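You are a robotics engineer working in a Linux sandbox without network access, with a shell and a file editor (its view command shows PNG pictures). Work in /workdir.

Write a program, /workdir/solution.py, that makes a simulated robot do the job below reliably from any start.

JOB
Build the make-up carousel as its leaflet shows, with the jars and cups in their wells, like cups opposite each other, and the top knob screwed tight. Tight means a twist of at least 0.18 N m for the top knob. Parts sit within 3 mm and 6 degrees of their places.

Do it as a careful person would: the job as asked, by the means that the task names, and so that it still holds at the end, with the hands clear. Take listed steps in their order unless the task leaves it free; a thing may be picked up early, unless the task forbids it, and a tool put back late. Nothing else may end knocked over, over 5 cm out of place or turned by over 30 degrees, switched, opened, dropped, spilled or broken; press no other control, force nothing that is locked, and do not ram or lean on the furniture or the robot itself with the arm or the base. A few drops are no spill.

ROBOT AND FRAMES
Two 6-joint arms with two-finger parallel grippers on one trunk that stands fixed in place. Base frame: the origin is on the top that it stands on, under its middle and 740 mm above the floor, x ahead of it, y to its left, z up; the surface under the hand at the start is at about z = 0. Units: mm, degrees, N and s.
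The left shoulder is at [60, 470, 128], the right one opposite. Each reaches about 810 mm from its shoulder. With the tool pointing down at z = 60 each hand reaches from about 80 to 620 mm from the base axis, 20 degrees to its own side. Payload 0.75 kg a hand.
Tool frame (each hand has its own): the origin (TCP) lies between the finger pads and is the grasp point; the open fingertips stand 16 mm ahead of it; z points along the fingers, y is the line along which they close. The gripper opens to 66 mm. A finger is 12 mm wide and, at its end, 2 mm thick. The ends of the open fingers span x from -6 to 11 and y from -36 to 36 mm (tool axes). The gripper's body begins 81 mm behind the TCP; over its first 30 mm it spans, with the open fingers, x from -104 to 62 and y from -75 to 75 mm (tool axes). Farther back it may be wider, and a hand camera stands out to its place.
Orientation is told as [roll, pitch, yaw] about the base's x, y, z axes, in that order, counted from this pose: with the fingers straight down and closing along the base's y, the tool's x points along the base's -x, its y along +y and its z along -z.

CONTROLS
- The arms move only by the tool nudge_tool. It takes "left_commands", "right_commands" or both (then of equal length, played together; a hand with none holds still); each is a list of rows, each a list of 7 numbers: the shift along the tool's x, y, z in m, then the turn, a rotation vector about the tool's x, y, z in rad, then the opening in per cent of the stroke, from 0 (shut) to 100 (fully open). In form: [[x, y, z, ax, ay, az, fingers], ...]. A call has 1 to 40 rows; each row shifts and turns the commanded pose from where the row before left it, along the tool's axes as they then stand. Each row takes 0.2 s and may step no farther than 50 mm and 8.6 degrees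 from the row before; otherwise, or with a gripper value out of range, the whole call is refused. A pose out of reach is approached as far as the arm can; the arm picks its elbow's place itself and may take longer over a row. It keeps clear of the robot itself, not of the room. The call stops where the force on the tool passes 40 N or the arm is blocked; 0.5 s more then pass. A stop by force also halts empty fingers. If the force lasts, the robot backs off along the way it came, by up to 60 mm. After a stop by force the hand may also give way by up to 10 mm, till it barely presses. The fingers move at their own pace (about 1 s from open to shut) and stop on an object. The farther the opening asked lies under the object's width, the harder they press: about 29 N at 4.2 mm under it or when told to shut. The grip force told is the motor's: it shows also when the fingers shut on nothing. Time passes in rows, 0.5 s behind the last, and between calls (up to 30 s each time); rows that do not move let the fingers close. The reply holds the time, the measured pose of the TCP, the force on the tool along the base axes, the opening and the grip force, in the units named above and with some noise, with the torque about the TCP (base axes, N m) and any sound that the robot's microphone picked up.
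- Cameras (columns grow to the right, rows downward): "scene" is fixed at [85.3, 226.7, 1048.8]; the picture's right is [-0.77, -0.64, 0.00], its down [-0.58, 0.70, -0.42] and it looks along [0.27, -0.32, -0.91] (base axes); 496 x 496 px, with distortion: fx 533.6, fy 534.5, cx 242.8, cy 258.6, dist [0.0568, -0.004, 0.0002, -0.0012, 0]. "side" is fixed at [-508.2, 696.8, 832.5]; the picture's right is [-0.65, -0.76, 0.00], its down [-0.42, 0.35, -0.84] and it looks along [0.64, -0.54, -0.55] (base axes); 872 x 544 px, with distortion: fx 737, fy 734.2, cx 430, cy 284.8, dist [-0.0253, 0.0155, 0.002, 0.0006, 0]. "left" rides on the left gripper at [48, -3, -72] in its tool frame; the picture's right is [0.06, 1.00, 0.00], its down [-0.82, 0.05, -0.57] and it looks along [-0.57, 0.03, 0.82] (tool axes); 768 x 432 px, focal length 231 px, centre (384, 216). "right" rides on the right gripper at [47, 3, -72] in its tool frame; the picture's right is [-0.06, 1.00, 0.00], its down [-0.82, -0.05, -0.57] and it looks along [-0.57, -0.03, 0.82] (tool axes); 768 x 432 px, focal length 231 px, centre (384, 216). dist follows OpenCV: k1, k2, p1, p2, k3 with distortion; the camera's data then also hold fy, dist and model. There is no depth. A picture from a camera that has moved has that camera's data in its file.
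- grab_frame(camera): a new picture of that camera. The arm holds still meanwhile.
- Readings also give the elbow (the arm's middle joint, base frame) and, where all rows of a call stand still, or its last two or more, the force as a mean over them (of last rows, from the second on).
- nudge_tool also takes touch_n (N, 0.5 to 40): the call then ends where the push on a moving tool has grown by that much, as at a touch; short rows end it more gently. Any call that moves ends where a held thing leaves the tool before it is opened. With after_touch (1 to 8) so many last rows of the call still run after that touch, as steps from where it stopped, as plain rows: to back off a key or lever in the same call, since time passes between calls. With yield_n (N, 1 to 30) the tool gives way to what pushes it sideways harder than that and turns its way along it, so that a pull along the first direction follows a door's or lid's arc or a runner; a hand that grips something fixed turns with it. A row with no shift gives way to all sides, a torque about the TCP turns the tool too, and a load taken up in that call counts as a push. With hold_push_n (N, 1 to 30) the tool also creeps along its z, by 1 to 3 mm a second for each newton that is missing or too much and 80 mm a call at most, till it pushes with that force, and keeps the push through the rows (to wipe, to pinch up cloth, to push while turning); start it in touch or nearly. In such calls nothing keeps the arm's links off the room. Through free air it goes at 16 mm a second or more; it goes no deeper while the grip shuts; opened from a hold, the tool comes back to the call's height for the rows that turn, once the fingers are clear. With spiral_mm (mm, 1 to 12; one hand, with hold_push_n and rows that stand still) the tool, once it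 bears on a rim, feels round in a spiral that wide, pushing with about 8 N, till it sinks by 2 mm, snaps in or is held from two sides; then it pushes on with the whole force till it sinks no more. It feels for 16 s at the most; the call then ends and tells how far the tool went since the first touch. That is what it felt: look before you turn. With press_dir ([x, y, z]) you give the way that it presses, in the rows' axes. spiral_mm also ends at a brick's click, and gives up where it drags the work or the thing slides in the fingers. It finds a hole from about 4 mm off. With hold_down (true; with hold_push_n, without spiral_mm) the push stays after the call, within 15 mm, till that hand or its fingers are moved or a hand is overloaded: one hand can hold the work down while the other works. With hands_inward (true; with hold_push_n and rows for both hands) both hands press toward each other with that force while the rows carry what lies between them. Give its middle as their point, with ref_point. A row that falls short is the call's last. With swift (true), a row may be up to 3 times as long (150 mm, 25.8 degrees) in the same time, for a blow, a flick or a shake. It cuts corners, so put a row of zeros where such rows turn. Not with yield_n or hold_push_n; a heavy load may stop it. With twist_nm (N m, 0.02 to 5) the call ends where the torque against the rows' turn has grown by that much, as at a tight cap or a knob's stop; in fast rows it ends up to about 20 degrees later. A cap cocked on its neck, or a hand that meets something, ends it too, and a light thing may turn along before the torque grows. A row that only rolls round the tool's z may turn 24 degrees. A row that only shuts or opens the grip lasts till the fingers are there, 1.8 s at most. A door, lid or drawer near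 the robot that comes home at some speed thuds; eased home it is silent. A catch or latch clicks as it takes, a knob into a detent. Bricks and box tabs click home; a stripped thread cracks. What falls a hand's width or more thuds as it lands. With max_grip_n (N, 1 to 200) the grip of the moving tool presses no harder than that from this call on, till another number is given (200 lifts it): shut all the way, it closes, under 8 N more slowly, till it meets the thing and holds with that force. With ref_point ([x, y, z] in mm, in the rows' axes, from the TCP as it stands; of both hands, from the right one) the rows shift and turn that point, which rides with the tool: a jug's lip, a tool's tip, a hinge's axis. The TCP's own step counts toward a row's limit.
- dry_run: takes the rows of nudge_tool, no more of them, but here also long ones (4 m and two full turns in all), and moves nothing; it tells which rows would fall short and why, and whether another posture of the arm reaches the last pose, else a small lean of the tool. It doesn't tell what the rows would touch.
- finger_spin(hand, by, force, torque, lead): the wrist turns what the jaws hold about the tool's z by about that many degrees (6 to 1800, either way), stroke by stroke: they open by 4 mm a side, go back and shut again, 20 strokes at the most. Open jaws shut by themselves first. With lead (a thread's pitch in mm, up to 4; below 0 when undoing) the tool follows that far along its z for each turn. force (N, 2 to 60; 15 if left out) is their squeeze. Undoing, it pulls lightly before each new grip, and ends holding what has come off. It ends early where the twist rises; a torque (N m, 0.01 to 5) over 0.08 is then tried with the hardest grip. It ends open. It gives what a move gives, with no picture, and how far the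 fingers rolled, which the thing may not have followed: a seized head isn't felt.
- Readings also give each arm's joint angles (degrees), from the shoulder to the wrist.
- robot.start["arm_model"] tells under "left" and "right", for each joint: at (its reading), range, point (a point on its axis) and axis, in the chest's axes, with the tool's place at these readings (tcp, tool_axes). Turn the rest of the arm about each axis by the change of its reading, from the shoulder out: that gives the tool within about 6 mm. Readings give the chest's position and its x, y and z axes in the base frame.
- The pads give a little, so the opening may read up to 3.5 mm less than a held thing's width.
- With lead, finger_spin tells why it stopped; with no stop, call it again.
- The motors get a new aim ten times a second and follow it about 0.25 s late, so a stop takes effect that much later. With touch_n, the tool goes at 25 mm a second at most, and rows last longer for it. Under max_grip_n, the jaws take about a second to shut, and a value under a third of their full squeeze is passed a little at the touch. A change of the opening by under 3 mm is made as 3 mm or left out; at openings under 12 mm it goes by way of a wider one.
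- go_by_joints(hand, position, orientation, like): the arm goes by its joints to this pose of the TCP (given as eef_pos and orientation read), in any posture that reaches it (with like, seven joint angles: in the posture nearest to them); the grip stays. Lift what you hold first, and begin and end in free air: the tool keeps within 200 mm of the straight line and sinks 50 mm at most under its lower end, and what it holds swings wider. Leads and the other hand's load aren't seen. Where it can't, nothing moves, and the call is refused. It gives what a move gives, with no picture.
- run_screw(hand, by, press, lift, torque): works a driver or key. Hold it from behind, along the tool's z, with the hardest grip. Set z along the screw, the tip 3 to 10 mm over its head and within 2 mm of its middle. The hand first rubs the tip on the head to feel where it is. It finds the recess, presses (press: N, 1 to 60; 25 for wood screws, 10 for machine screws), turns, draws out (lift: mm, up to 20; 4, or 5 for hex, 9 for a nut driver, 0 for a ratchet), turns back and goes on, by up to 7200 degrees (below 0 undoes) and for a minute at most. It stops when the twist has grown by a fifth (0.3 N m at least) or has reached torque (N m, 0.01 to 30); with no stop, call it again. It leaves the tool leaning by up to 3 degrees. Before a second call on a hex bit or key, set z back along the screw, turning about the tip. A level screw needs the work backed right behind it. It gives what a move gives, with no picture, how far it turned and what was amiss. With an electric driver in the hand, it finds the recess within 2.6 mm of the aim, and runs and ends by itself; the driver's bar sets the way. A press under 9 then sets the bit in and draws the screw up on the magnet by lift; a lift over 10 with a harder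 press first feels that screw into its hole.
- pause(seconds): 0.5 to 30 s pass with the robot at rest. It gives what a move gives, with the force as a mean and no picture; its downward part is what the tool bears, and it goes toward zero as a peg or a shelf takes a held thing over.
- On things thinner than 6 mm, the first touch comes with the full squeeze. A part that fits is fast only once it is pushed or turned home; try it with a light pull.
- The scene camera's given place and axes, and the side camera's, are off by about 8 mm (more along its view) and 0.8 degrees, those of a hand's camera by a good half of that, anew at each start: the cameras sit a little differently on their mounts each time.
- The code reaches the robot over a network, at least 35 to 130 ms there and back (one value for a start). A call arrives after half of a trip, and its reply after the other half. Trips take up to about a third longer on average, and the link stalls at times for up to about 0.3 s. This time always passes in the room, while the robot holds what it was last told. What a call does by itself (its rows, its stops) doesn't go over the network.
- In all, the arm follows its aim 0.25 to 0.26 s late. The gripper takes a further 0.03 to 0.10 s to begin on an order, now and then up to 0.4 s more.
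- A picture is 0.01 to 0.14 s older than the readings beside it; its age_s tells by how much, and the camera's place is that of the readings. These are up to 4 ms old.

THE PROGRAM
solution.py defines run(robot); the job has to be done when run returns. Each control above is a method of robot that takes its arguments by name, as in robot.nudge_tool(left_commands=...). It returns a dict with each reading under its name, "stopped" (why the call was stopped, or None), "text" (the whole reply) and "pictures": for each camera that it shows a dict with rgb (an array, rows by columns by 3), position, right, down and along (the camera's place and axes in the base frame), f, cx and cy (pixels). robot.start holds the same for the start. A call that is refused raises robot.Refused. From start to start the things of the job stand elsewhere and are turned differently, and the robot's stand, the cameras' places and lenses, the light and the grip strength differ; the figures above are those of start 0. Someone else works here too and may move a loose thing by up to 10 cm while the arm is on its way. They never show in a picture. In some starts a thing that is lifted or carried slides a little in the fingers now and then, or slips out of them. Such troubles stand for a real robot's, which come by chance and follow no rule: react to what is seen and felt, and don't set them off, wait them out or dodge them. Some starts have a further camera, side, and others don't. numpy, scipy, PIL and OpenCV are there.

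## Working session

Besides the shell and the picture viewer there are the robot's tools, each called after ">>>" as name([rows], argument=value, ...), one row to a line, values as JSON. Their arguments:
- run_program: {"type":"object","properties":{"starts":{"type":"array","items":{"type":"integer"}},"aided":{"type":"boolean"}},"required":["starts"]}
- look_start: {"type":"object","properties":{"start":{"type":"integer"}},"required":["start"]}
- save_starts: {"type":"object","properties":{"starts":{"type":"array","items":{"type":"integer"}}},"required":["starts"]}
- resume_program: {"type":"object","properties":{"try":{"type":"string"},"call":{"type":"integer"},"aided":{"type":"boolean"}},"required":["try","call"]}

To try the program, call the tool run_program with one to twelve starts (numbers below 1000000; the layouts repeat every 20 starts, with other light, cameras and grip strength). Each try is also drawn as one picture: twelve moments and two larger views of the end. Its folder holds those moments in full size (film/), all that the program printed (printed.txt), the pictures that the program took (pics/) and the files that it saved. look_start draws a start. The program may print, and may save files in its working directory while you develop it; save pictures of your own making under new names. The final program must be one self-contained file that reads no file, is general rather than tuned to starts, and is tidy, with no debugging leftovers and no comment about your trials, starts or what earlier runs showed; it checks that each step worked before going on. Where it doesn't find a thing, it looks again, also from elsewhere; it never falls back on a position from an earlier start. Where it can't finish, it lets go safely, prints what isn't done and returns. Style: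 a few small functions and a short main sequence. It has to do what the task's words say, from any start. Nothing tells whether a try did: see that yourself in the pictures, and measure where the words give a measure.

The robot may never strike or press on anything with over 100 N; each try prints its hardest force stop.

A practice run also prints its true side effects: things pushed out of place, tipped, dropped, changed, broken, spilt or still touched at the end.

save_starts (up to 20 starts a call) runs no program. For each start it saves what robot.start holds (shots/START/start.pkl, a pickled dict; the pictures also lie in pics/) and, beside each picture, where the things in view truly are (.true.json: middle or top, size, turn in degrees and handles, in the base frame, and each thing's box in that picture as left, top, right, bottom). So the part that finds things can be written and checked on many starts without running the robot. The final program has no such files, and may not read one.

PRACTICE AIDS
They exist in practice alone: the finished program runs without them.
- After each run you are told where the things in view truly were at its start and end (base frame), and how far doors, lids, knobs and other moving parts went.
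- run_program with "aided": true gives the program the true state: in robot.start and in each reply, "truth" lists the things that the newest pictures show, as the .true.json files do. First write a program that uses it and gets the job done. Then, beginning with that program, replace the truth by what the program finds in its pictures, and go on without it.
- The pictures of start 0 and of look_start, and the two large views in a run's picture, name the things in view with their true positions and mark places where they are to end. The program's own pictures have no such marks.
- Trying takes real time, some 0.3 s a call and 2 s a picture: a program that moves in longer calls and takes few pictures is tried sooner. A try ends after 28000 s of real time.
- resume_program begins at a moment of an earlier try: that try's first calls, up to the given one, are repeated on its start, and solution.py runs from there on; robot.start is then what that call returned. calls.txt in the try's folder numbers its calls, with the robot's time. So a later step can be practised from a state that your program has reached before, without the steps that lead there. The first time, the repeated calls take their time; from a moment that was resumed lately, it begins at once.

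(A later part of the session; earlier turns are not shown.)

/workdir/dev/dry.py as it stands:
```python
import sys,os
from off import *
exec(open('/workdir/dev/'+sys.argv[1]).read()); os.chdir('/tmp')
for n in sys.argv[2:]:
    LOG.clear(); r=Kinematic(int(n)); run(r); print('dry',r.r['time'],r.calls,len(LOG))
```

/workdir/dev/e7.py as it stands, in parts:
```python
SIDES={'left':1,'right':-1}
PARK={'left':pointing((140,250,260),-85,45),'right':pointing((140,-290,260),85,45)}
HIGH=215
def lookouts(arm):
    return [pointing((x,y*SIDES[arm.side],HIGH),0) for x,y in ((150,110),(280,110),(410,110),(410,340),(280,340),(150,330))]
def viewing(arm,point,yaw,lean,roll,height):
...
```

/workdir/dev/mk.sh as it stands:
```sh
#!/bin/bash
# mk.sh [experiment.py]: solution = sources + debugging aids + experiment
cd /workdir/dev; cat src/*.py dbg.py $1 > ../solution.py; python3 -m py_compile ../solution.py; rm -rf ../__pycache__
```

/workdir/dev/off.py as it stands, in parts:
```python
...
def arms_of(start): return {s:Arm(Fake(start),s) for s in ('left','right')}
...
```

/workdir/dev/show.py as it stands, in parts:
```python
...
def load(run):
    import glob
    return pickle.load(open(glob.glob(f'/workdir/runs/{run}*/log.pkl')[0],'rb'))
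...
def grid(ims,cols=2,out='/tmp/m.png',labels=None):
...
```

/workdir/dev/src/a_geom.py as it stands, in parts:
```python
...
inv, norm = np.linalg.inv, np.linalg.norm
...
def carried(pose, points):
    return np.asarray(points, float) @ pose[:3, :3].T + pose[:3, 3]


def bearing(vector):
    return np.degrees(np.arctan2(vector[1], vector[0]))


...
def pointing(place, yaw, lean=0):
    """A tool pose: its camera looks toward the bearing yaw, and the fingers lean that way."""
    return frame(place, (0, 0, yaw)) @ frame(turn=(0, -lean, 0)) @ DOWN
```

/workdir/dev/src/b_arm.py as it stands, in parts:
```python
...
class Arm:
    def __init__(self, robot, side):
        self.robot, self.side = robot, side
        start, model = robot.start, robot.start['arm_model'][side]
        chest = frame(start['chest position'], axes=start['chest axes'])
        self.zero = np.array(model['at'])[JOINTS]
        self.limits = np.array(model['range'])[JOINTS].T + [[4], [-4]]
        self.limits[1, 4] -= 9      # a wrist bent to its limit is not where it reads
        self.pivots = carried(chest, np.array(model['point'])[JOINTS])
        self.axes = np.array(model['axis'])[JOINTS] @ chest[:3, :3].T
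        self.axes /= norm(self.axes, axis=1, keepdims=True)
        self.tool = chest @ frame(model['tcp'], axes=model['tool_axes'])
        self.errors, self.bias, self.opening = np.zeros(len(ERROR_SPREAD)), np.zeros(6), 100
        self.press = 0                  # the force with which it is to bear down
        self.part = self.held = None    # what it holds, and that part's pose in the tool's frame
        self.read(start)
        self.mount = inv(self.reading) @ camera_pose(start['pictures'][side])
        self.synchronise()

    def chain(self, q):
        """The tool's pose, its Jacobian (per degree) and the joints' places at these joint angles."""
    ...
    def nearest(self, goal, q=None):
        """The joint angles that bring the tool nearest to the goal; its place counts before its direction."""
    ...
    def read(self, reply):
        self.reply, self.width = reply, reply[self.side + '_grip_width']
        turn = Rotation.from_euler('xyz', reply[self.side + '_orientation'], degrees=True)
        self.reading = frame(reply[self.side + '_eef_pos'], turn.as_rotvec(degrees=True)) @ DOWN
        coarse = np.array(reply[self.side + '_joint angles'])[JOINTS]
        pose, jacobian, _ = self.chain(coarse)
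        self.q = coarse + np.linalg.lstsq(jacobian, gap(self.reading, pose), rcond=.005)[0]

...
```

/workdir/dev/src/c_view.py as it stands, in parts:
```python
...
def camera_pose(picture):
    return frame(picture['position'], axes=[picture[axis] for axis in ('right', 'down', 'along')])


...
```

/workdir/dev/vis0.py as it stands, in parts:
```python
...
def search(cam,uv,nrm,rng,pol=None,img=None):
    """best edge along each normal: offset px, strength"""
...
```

>>> run_program(starts=[3,5,6,7])

```text
start 3: the program crashed; ended at 15 s after 5 calls; force stops 0; side effects: none; picture: runs/021_start3/film.png
truly, at the start (base frame, mm): carousel foot middle [423.0, 57.0, 91.0], turned -8.0 degrees; bearing ring middle [132.0, 216.0, 5.0], turned 117.0 degrees; spacer sleeve middle [418.0, 404.0, 16.0], turned 102.0 degrees; collar middle [272.0, 77.0, 13.0], turned -90.0 degrees; large tier middle [425.0, 240.0, 39.0], turned -90.0 degrees; small tier middle [421.0, -183.0, 29.0], turned -171.0 degrees; divider middle [365.0, -335.0, 31.0], turned -90.0 degrees; powder jar middle [279.0, 33.0, 23.0], turned 4.0 degrees; tall cup middle [312.0, -114.0, 27.0], turned -7.0 degrees; divider middle [410.0, -335.0, 31.0], turned -90.0 degrees; powder jar middle [280.0, 210.0, 23.0], turned -90.0 degrees; low cup middle [290.0, -183.0, 21.0], turned -90.0 degrees; divider middle [455.0, -335.0, 31.0], turned -90.0 degrees; powder jar middle [280.0, 275.0, 23.0], turned -90.0 degrees; tall cup middle [278.0, -259.0, 27.0], turned -113.0 degrees; divider middle [500.0, -335.0, 31.0], turned -90.0 degrees
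truly, at the end (base frame, mm): carousel foot middle [423.0, 57.0, 91.0], turned -8.0 degrees; bearing ring middle [132.0, 216.0, 5.0], turned 117.0 degrees; spacer sleeve middle [418.0, 404.0, 16.0], turned 102.0 degrees; collar middle [272.0, 77.0, 13.0], turned -90.0 degrees; large tier middle [425.0, 240.0, 39.0], turned -90.0 degrees; small tier middle [421.0, -183.0, 29.0], turned -171.0 degrees; divider middle [365.0, -335.0, 31.0], turned -90.0 degrees; powder jar middle [279.0, 33.0, 23.0], turned 4.0 degrees; tall cup middle [312.0, -114.0, 27.0], turned -7.0 degrees; divider middle [410.0, -335.0, 31.0], turned -90.0 degrees; powder jar middle [280.0, 210.0, 23.0], turned -90.0 degrees; low cup middle [290.0, -183.0, 21.0], turned -90.0 degrees; divider middle [455.0, -335.0, 31.0], turned -90.0 degrees; powder jar middle [280.0, 275.0, 23.0], turned -90.0 degrees; tall cup middle [278.0, -259.0, 27.0], turned -113.0 degrees; divider middle [500.0, -335.0, 31.0], turned -90.0 degrees
Traceback (most recent call last):
  File "solution.py", line 643, in run
    for a in A: a.move(PARK[a.side])
                ~~~~~~^^^^^^^^^^^^^^
  File "solution.py", line 209, in move
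    self.follow(self.line(goal, pace))
    ~~~~~~~~~~~^^^^^^^^^^^^^^^^^^^^^^^
  File "solution.py", line 206, in follow
    self.play(commands + commands[-1:] * dwell + [middle])
    ~~~~~~~~~^^^^^^^^^^^^^^^^^^^^^^^^^^^^^^^^^^^^^^^^^^^^^
  File "solution.py", line 627, in logged_play
    try: _play(self,commands,**k)
         ~~~~~^^^^^^^^^^^^^^^^^^^
  File "solution.py", line 183, in play
    raise Trouble(f'the {self.side} arm was stopped: {reason}')
<run_path>.Trouble: the right arm was stopped: stopped in row 27 (right hand): the arm was blocked; the commanded pose is now the measured one

start 5: the program ran to its end; ended at 144 s after 56 calls; force stops 0; side effects: none; picture: runs/021_start5/film.png
truly, at the start (base frame, mm): carousel foot middle [425.0, -93.0, 91.0], turned 158.0 degrees; bearing ring middle [170.0, 192.0, 5.0], turned 73.0 degrees; spacer sleeve middle [473.0, 285.0, 16.0], turned -26.0 degrees; collar middle [272.0, -23.0, 13.0], turned -90.0 degrees; large tier middle [425.0, 140.0, 39.0], turned -90.0 degrees; small tier middle [440.0, -285.0, 29.0], turned -90.0 degrees; divider middle [365.0, -435.0, 31.0], turned -90.0 degrees; powder jar middle [280.0, 45.0, 23.0], turned -90.0 degrees; tall cup middle [290.0, -215.0, 27.0], turned -90.0 degrees; divider middle [410.0, -435.0, 31.0], turned -90.0 degrees; powder jar middle [280.0, 110.0, 23.0], turned -90.0 degrees; low cup middle [299.0, -84.0, 21.0], turned -116.0 degrees; divider middle [455.0, -435.0, 31.0], turned -90.0 degrees; powder jar middle [280.0, 175.0, 23.0], turned -90.0 degrees; tall cup middle [164.0, -383.0, 19.0], turned -68.0 degrees; divider middle [500.0, -435.0, 31.0], turned -90.0 degrees
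truly, at the end (base frame, mm): carousel foot middle [425.0, -93.0, 91.0], turned 158.0 degrees; bearing ring middle [170.0, 192.0, 5.0], turned 73.0 degrees; spacer sleeve middle [473.0, 285.0, 16.0], turned -26.0 degrees; collar middle [272.0, -23.0, 13.0], turned -90.0 degrees; large tier middle [425.0, 140.0, 39.0], turned -90.0 degrees; small tier middle [440.0, -285.0, 29.0], turned -90.0 degrees; divider middle [365.0, -435.0, 31.0], turned -90.0 degrees; powder jar middle [280.0, 45.0, 23.0], turned -90.0 degrees; tall cup middle [290.0, -215.0, 27.0], turned -90.0 degrees; divider middle [410.0, -435.0, 31.0], turned -90.0 degrees; powder jar middle [280.0, 110.0, 23.0], turned -90.0 degrees; low cup middle [299.0, -84.0, 21.0], turned -116.0 degrees; divider middle [455.0, -435.0, 31.0], turned -90.0 degrees; powder jar middle [280.0, 175.0, 23.0], turned -90.0 degrees; tall cup middle [164.0, -383.0, 19.0], turned -68.0 degrees; divider middle [500.0, -435.0, 31.0], turned -90.0 degrees
lLlLlLlSlLlLlLlLlLlLlLrSrLrSrSrSrSrSrSrSrSrSrS rms [0.28 0.42 0.41] [420.21 137.96] [ 431.71 -286.59]

start 6: the program crashed; ended at 15 s after 5 calls; force stops 0; side effects: none; picture: runs/021_start6/film.png
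truly, at the start (base frame, mm): carousel foot middle [429.0, 36.0, 91.0], turned 161.0 degrees; bearing ring middle [179.0, 291.0, 5.0], turned -30.0 degrees; spacer sleeve middle [471.0, 404.0, 16.0], turned 115.0 degrees; collar middle [275.0, 93.0, 13.0], turned 138.0 degrees; large tier middle [425.0, 240.0, 39.0], turned -90.0 degrees; small tier middle [440.0, -185.0, 29.0], turned -90.0 degrees; divider middle [365.0, -335.0, 31.0], turned -90.0 degrees; powder jar middle [280.0, 145.0, 23.0], turned -90.0 degrees; tall cup middle [290.0, -115.0, 27.0], turned -90.0 degrees; divider middle [410.0, -335.0, 31.0], turned -90.0 degrees; powder jar middle [271.0, 206.0, 23.0], turned 85.0 degrees; low cup middle [321.0, -191.0, 21.0], turned -38.0 degrees; divider middle [455.0, -335.0, 31.0], turned -90.0 degrees; powder jar middle [280.0, 275.0, 23.0], turned -90.0 degrees; tall cup middle [234.0, -268.0, 24.0], turned 118.0 degrees; divider middle [500.0, -335.0, 31.0], turned -90.0 degrees
truly, at the end (base frame, mm): carousel foot middle [429.0, 36.0, 91.0], turned 161.0 degrees; bearing ring middle [179.0, 291.0, 5.0], turned -30.0 degrees; spacer sleeve middle [471.0, 404.0, 16.0], turned 115.0 degrees; collar middle [275.0, 93.0, 13.0], turned 138.0 degrees; large tier middle [425.0, 240.0, 39.0], turned -90.0 degrees; small tier middle [440.0, -185.0, 29.0], turned -90.0 degrees; divider middle [365.0, -335.0, 31.0], turned -90.0 degrees; powder jar middle [280.0, 145.0, 23.0], turned -90.0 degrees; tall cup middle [290.0, -115.0, 27.0], turned -90.0 degrees; divider middle [410.0, -335.0, 31.0], turned -90.0 degrees; powder jar middle [271.0, 206.0, 23.0], turned 85.0 degrees; low cup middle [321.0, -191.0, 21.0], turned -38.0 degrees; divider middle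 [455.0, -335.0, 31.0], turned -90.0 degrees; powder jar middle [280.0, 275.0, 23.0], turned -90.0 degrees; tall cup middle [234.0, -268.0, 24.0], turned 118.0 degrees; divider middle [500.0, -335.0, 31.0], turned -90.0 degrees
Traceback (most recent call last):
  File "solution.py", line 643, in run
    for a in A: a.move(PARK[a.side])
                ~~~~~~^^^^^^^^^^^^^^
  File "solution.py", line 209, in move
    self.follow(self.line(goal, pace))
    ~~~~~~~~~~~^^^^^^^^^^^^^^^^^^^^^^^
  File "solution.py", line 206, in follow
    self.play(commands + commands[-1:] * dwell + [middle])
    ~~~~~~~~~^^^^^^^^^^^^^^^^^^^^^^^^^^^^^^^^^^^^^^^^^^^^^
  File "solution.py", line 627, in logged_play
    try: _play(self,commands,**k)
         ~~~~~^^^^^^^^^^^^^^^^^^^
  File "solution.py", line 183, in play
    raise Trouble(f'the {self.side} arm was stopped: {reason}')
<run_path>.Trouble: the right arm was stopped: stopped in row 26 (right hand): the arm was blocked (upper arm on something outside); the commanded pose is now the measured one

start 7: the program crashed; ended at 15 s after 5 calls; force stops 0; side effects: none; picture: runs/021_start7/film.png
truly, at the start (base frame, mm): carousel foot middle [418.0, 33.0, 91.0], turned -165.0 degrees; bearing ring middle [359.0, 388.0, 13.0], turned -109.0 degrees; spacer sleeve middle [423.0, 421.0, 16.0], turned -46.0 degrees; collar middle [282.0, 44.0, 13.0], turned 157.0 degrees; large tier middle [425.0, 240.0, 39.0], turned -90.0 degrees; small tier middle [440.0, -185.0, 29.0], turned -90.0 degrees; divider middle [365.0, -335.0, 31.0], turned -90.0 degrees; powder jar middle [280.0, 145.0, 23.0], turned -90.0 degrees; tall cup middle [332.0, -123.0, 27.0], turned -125.0 degrees; divider middle [410.0, -335.0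, 31.0], turned -90.0 degrees; powder jar middle [280.0, 210.0, 23.0], turned -90.0 degrees; low cup middle [290.0, -183.0, 21.0], turned -90.0 degrees; divider middle [455.0, -335.0, 31.0], turned -90.0 degrees; powder jar middle [280.0, 275.0, 23.0], turned -90.0 degrees; tall cup middle [210.0, -334.0, 17.0], turned -97.0 degrees; divider middle [500.0, -335.0, 31.0], turned -90.0 degrees
truly, at the end (base frame, mm): carousel foot middle [418.0, 33.0, 91.0], turned -165.0 degrees; bearing ring middle [359.0, 388.0, 13.0], turned -109.0 degrees; spacer sleeve middle [423.0, 421.0, 16.0], turned -46.0 degrees; collar middle [282.0, 44.0, 13.0], turned 157.0 degrees; large tier middle [425.0, 240.0, 39.0], turned -90.0 degrees; small tier middle [440.0, -185.0, 29.0], turned -90.0 degrees; divider middle [365.0, -335.0, 31.0], turned -90.0 degrees; powder jar middle [280.0, 145.0, 23.0], turned -90.0 degrees; tall cup middle [332.0, -123.0, 27.0], turned -125.0 degrees; divider middle [410.0, -335.0, 31.0], turned -90.0 degrees; powder jar middle [280.0, 210.0, 23.0], turned -90.0 degrees; low cup middle [290.0, -183.0, 21.0], turned -90.0 degrees; divider middle [455.0, -335.0, 31.0], turned -90.0 degrees; powder jar middle [280.0, 275.0, 23.0], turned -90.0 degrees; tall cup middle [210.0, -334.0, 17.0], turned -97.0 degrees; divider middle [500.0, -335.0, 31.0], turned -90.0 degrees
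Traceback (most recent call last):
  File "solution.py", line 643, in run
    for a in A: a.move(PARK[a.side])
                ~~~~~~^^^^^^^^^^^^^^
  File "solution.py", line 209, in move
    self.follow(self.line(goal, pace))
    ~~~~~~~~~~~^^^^^^^^^^^^^^^^^^^^^^^
  File "solution.py", line 206, in follow
    self.play(commands + commands[-1:] * dwell + [middle])
    ~~~~~~~~~^^^^^^^^^^^^^^^^^^^^^^^^^^^^^^^^^^^^^^^^^^^^^
  File "solution.py", line 627, in logged_play
    try: _play(self,commands,**k)
         ~~~~~^^^^^^^^^^^^^^^^^^^
  File "solution.py", line 183, in play
    raise Trouble(f'the {self.side} arm was stopped: {reason}')
<run_path>.Trouble: the right arm was stopped: stopped in row 26 (right hand): the arm was blocked (upper arm on something outside); the commanded pose is now the measured one
```

```bash
cd /workdir/dev; ls ../runs/021_start6/film; python3 -c "
from off import *
import os
S=[s for s in range(20) if 'side' in pickle.load(open(f'/workdir/shots/{s}/start.pkl','rb'))['pictures']]; print(S)
for s in (3,6,7,5):
  e=[e for e in load(f'021_start{s}')['log'] if e['kind']=='move'][1]; print(s,e['q0'],e['q'],e['commands'][24:28].round(),e['text'][:50])
ims=[pickle.load(open(f'/workdir/shots/{s}/start.pkl','rb'))['pictures']['side']['rgb'] for s in S]
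grid([cv2.resize(i,None,fx=.55,fy=.55,interpolation=cv2.INTER_AREA) for i in ims[:12]],4,labels=S)"
```

```text
00_0s.png
01_0s.png
02_8s.png
03_8s.png
04_8s.png
05_8s.png
06_14s.png
07_14s.png
08_14s.png
09_14s.png
10_15s.png
11_15s.png
[0, 1, 2, 3, 4, 5, 6, 7, 8, 9, 10, 11, 12, 13, 14, 15, 16, 17, 18, 19]
3 [ 54.59  30.54  46.34   0.12 104.07  54.3 ] [ 36.8  -44.86 130.47  31.79  70.72 -43.87] [[ 37. -46. 130.  32.  71. -44.]
 [ 36. -50. 132.  34.  71. -48.]
 [ 33. -53. 133.  35.  73. -52.]
 [ 30. -56. 135.  37.  74. -56.]] time: 14.7
left_eef_pos: [141.3, 249.3, 262.5]
lef
6 [53.19 23.03 58.63  0.03 99.37 52.87] [ 37.99 -41.12 128.65  30.18  70.2  -39.29] [[ 36. -47. 130.  32.  71. -44.]
 [ 35. -50. 132.  34.  72. -48.]
 [ 32. -53. 133.  36.  73. -52.]
 [ 30. -56. 135.  37.  74. -57.]] time: 14.5
left_eef_pos: [142.1, 248.3, 261.5]
lef
7 [ 51.82  17.68  57.91   0.07 105.35  51.59] [ 36.69 -42.25 127.77  30.51  72.72 -39.83] [[ 36. -47. 130.  33.  73. -44.]
 [ 34. -50. 131.  34.  73. -48.]
 [ 32. -53. 133.  36.  74. -52.]
 [ 30. -56. 135.  37.  74. -56.]] time: 14.7
left_eef_pos: [141.1, 248.3, 262.6]
lef
5 [-0.2  -3.96 96.32  0.2  88.49 -0.25] [ 30.24 -55.93 134.86  36.64  74.52 -56.45] [[ 30. -56. 135.  37.  74. -57.]
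 [ 30. -56. 135.  37.  74. -56.]] time: 13.6
left_eef_pos: [142.0, 247.2, 261.8]
lef
```

View /tmp/m.png

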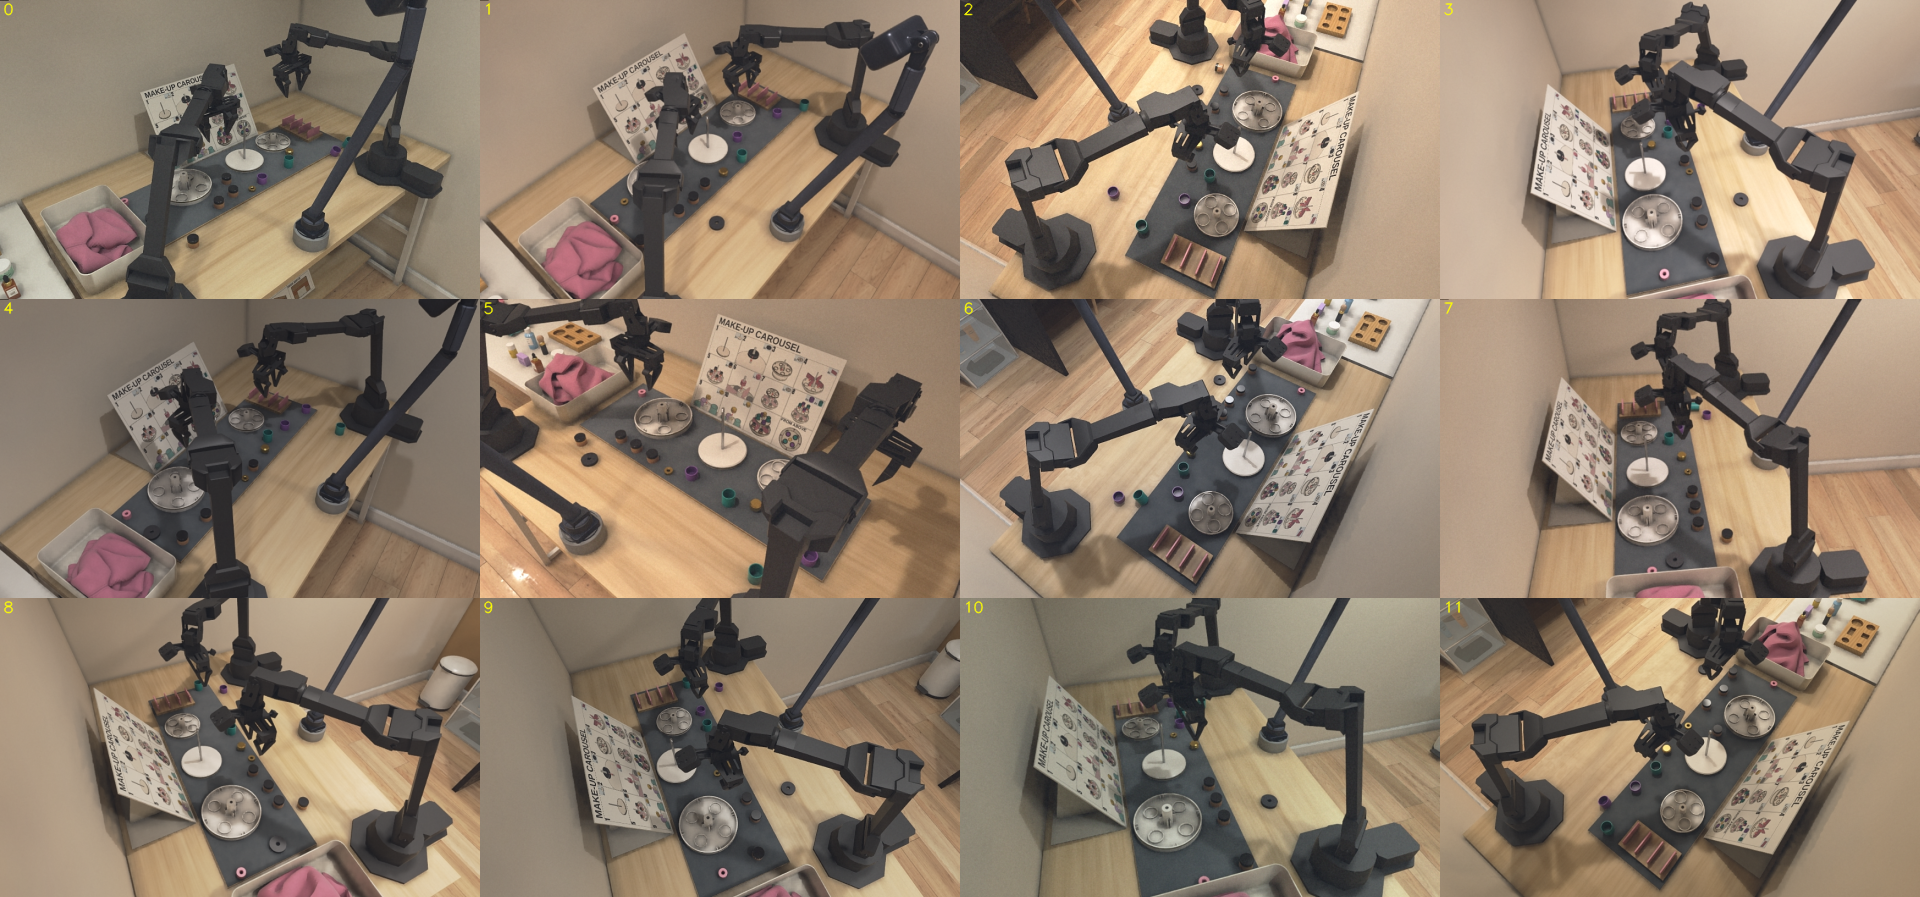

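View /workdir/runs/021_start6/film.png

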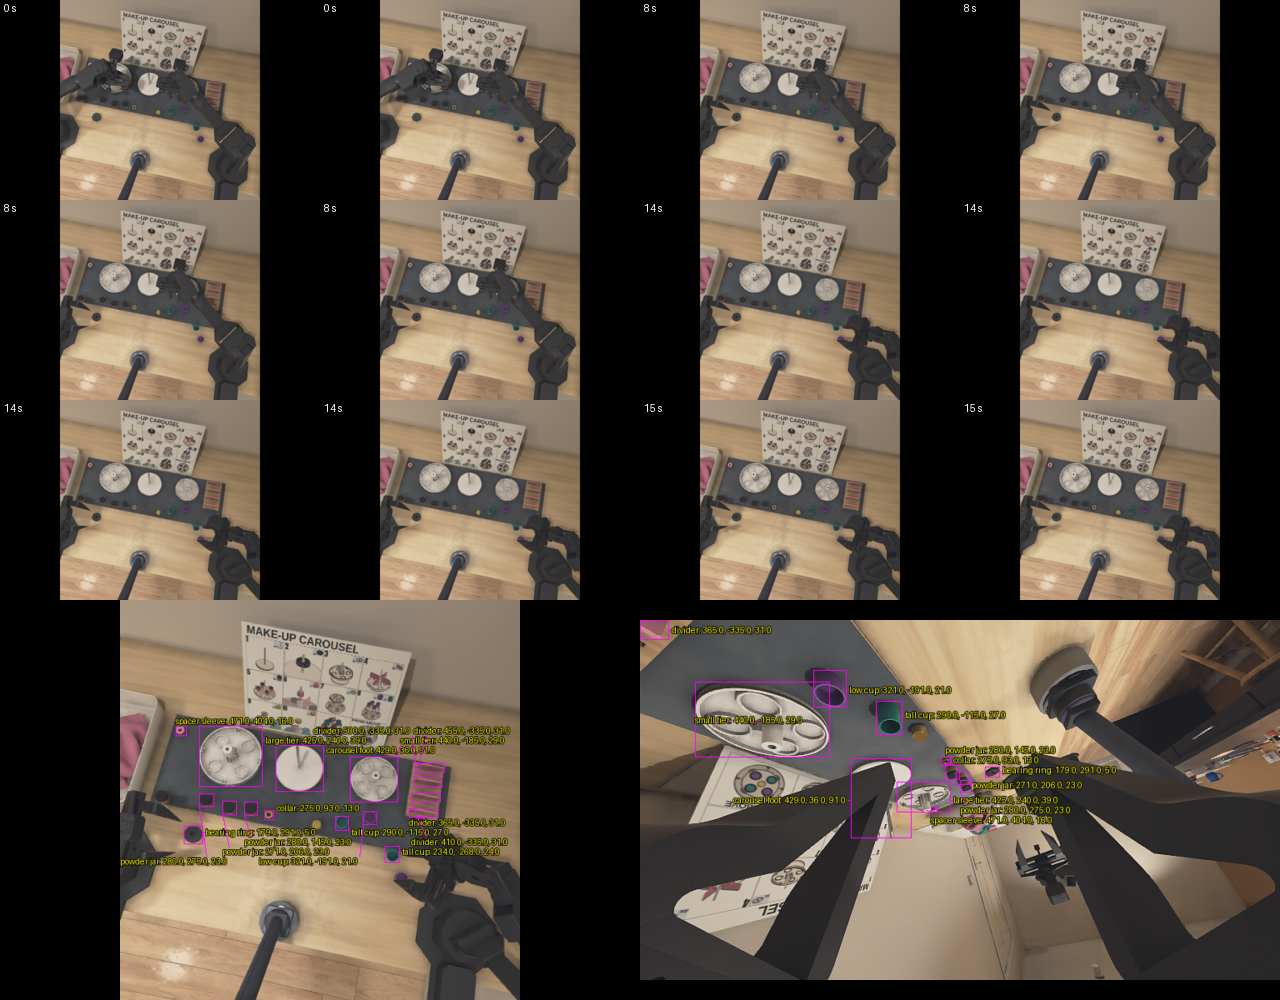

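```bash
cd /workdir/dev; python3 -c "
from off import *
import re
for s in (3,6,7,5):
  D=load(f'021_start{s}'); A=arms_of(D['start']); a=A['right']
  e=[e for e in D['log'] if e['kind']=='move'][1]; print(s,a.chain(e['q'])[2][2:5].round().tolist(),re.search('right_elbow.*',e['text'])[0])
for p in ((108,-307),(119,-328),(153,-347),(164,-383),(120,-250),(195,-415),(150,-330)):
  o=[]
  for z,lean in ((25,0),(80,0),(120,0),(215,0),(80,-20),(80,20)):
    q=a.nearest(pointing((*p,z),bearing(np.array(p)-[60,-470]),lean)); o+=[int(a.chain(q)[2][2,1])]
  print(p,o)
for P in ((140,-290,260,85,45),(250,-280,260,110,40),(280,-300,250,115,35),(230,-230,270,110,30),(300,-330,230,115,30),(250,-250,250,100,20)):
  q=a.nearest(pointing(P[:3],*P[3:])); print(P,q.round(),a.chain(q)[2][2].round())
"; python3 -c "
from off import *
ims=[]
for s in range(20):
    st=pickle.load(open(f'/workdir/shots/{s}/start.pkl','rb')); p=st['pictures']['scene']; T=camera_pose(p)
    X,Y=np.meshgrid(np.arange(750,-100,-5.),np.arange(800,-900,-5.),indexing='ij'); P=carried(inv(T),np.stack([X,Y,X*0],-1))
    u=cv2.projectPoints(P.reshape(-1,3),np.zeros(3),np.zeros(3),np.array([[p['f'],0,p['cx']],[0,p['fy'],p['cy']],[0,0,1]]),np.array(p['dist']))[0].reshape(*X.shape,2).astype(np.float32)
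    im=cv2.remap(p['rgb'],u,None,cv2.INTER_LINEAR)
    p=st['pictures']['side']; T=camera_pose(p); P=carried(inv(T),np.stack([X,Y,X*0],-1))
    u=cv2.projectPoints(P.reshape(-1,3),np.zeros(3),np.zeros(3),np.array([[p['f'],0,p['cx']],[0,p['fy'],p['cy']],[0,0,1]]),np.array(p['dist']))[0].reshape(*X.shape,2).astype(np.float32)
    im2=cv2.remap(p['rgb'],u,None,cv2.INTER_LINEAR); m=im.max(2)==0; im[m]=im2[m]
    for y in (-600,-700,-800): im[::3,int((800-y)/5)]=(255,0,0)
    ims.append(im)
grid(ims,5,labels=range(20))"
```

```text
3 [[-75.0, -572.0, 383.0], [84.0, -452.0, 398.0], [164.0, -392.0, 406.0]] right_elbow: [-76.1, -571.0, 382.9]
6 [[-60.0, -564.0, 393.0], [97.0, -441.0, 402.0], [176.0, -379.0, 406.0]] right_elbow: [-59.9, -564.0, 393.0]
7 [[-66.0, -564.0, 390.0], [94.0, -445.0, 406.0], [174.0, -386.0, 414.0]] right_elbow: [-67.0, -564.1, 389.8]
5 [[-126.0, -578.0, 346.0], [44.0, -480.0, 384.0], [128.0, -430.0, 403.0]] right_elbow: [-126.0, -578.0, 346.1]
(108, -307) [-516, -562, -581, -594, -481, -640]
(119, -328) [-533, -576, -594, -604, -496, -654]
(153, -347) [-524, -561, -576, -585, -492, -629]
(164, -383) [-529, -559, -569, -574, -500, -614]
(120, -250) [-457, -499, -519, -539, -427, -566]
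(195, -415) [-499, -517, -524, -527, -483, -549]
(150, -330) [-514, -554, -570, -582, -482, -623]
(140, -290, 260, 85, 45) [ 30. -56. 135.  37.  75. -56.] [-127. -579.  344.]
(250, -280, 260, 110, 40) [ 17. -22. 115.  40.  90. -95.] [   7. -486.  429.]
(280, -300, 250, 115, 35) [  14.  -16.  109.   34.   93. -101.] [  38. -476.  433.]
(230, -230, 270, 110, 30) [ 36. -20. 108.  29.  84. -75.] [  20. -498.  430.]
(300, -330, 230, 115, 30) [  10.  -13.  109.   29.   92. -106.] [  48. -472.  434.]
(250, -250, 250, 100, 20) [ 37. -20. 109.  18.  82. -64.] [  23. -498.  430.]
```

View /tmp/m.png

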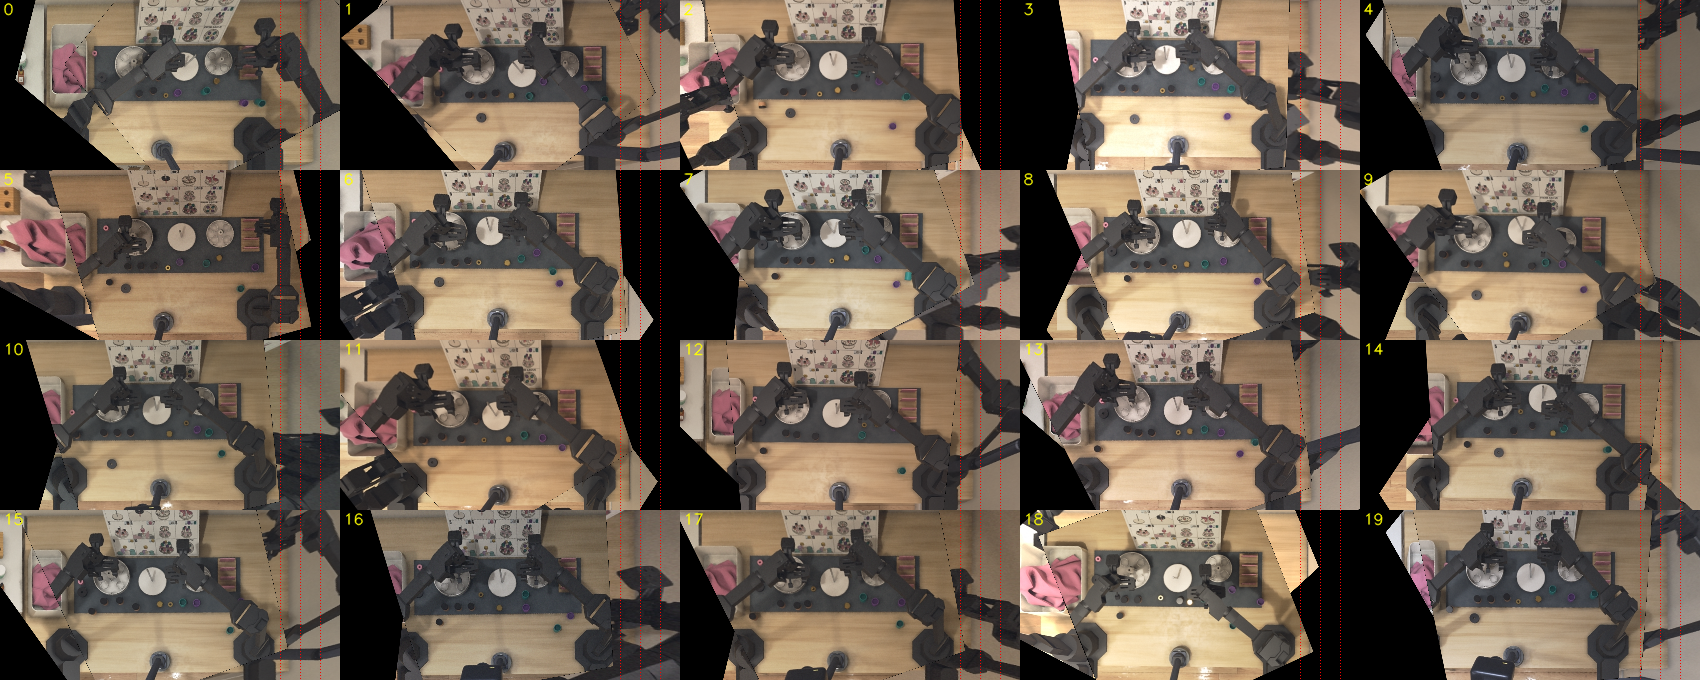

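```bash
cd /workdir/dev; python3 - <<'E'
s=open('src/b_arm.py').read()
s=s.replace("""        self.limits[1, 4] -= 9      # a wrist bent to its limit is not where it reads
""","""        self.limits[1, 4] -= 9      # a wrist bent to its limit is not where it reads
        self.limits[0, 1] = -26     # the elbow stays over the robot's own stand, off any wall
""")
open('src/b_arm.py','w').write(s)
s=open('e7.py').read()
s=s.replace("PARK={'left':pointing((140,250,260),-85,45),'right':pointing((140,-290,260),85,45)}","PARK={k:pointing((310,380*s,235),0) for k,s in SIDES.items()}")
s=s.replace("(280,340),(150,330)","(280,340),(175,310)")
open('e7.py','w').write(s)
E
python3 dry.py e7.py 5 2>&1 | tail -8 && ./mk.sh e7.py
```

```text
lLlLlLlLlLlLlLlLrSrSrSrSrSrSrS rms [112.78 120.51  16.71] [254.24 266.6 ] [ 273.29 -165.89]
dry 114.00000000000095 30 52
```

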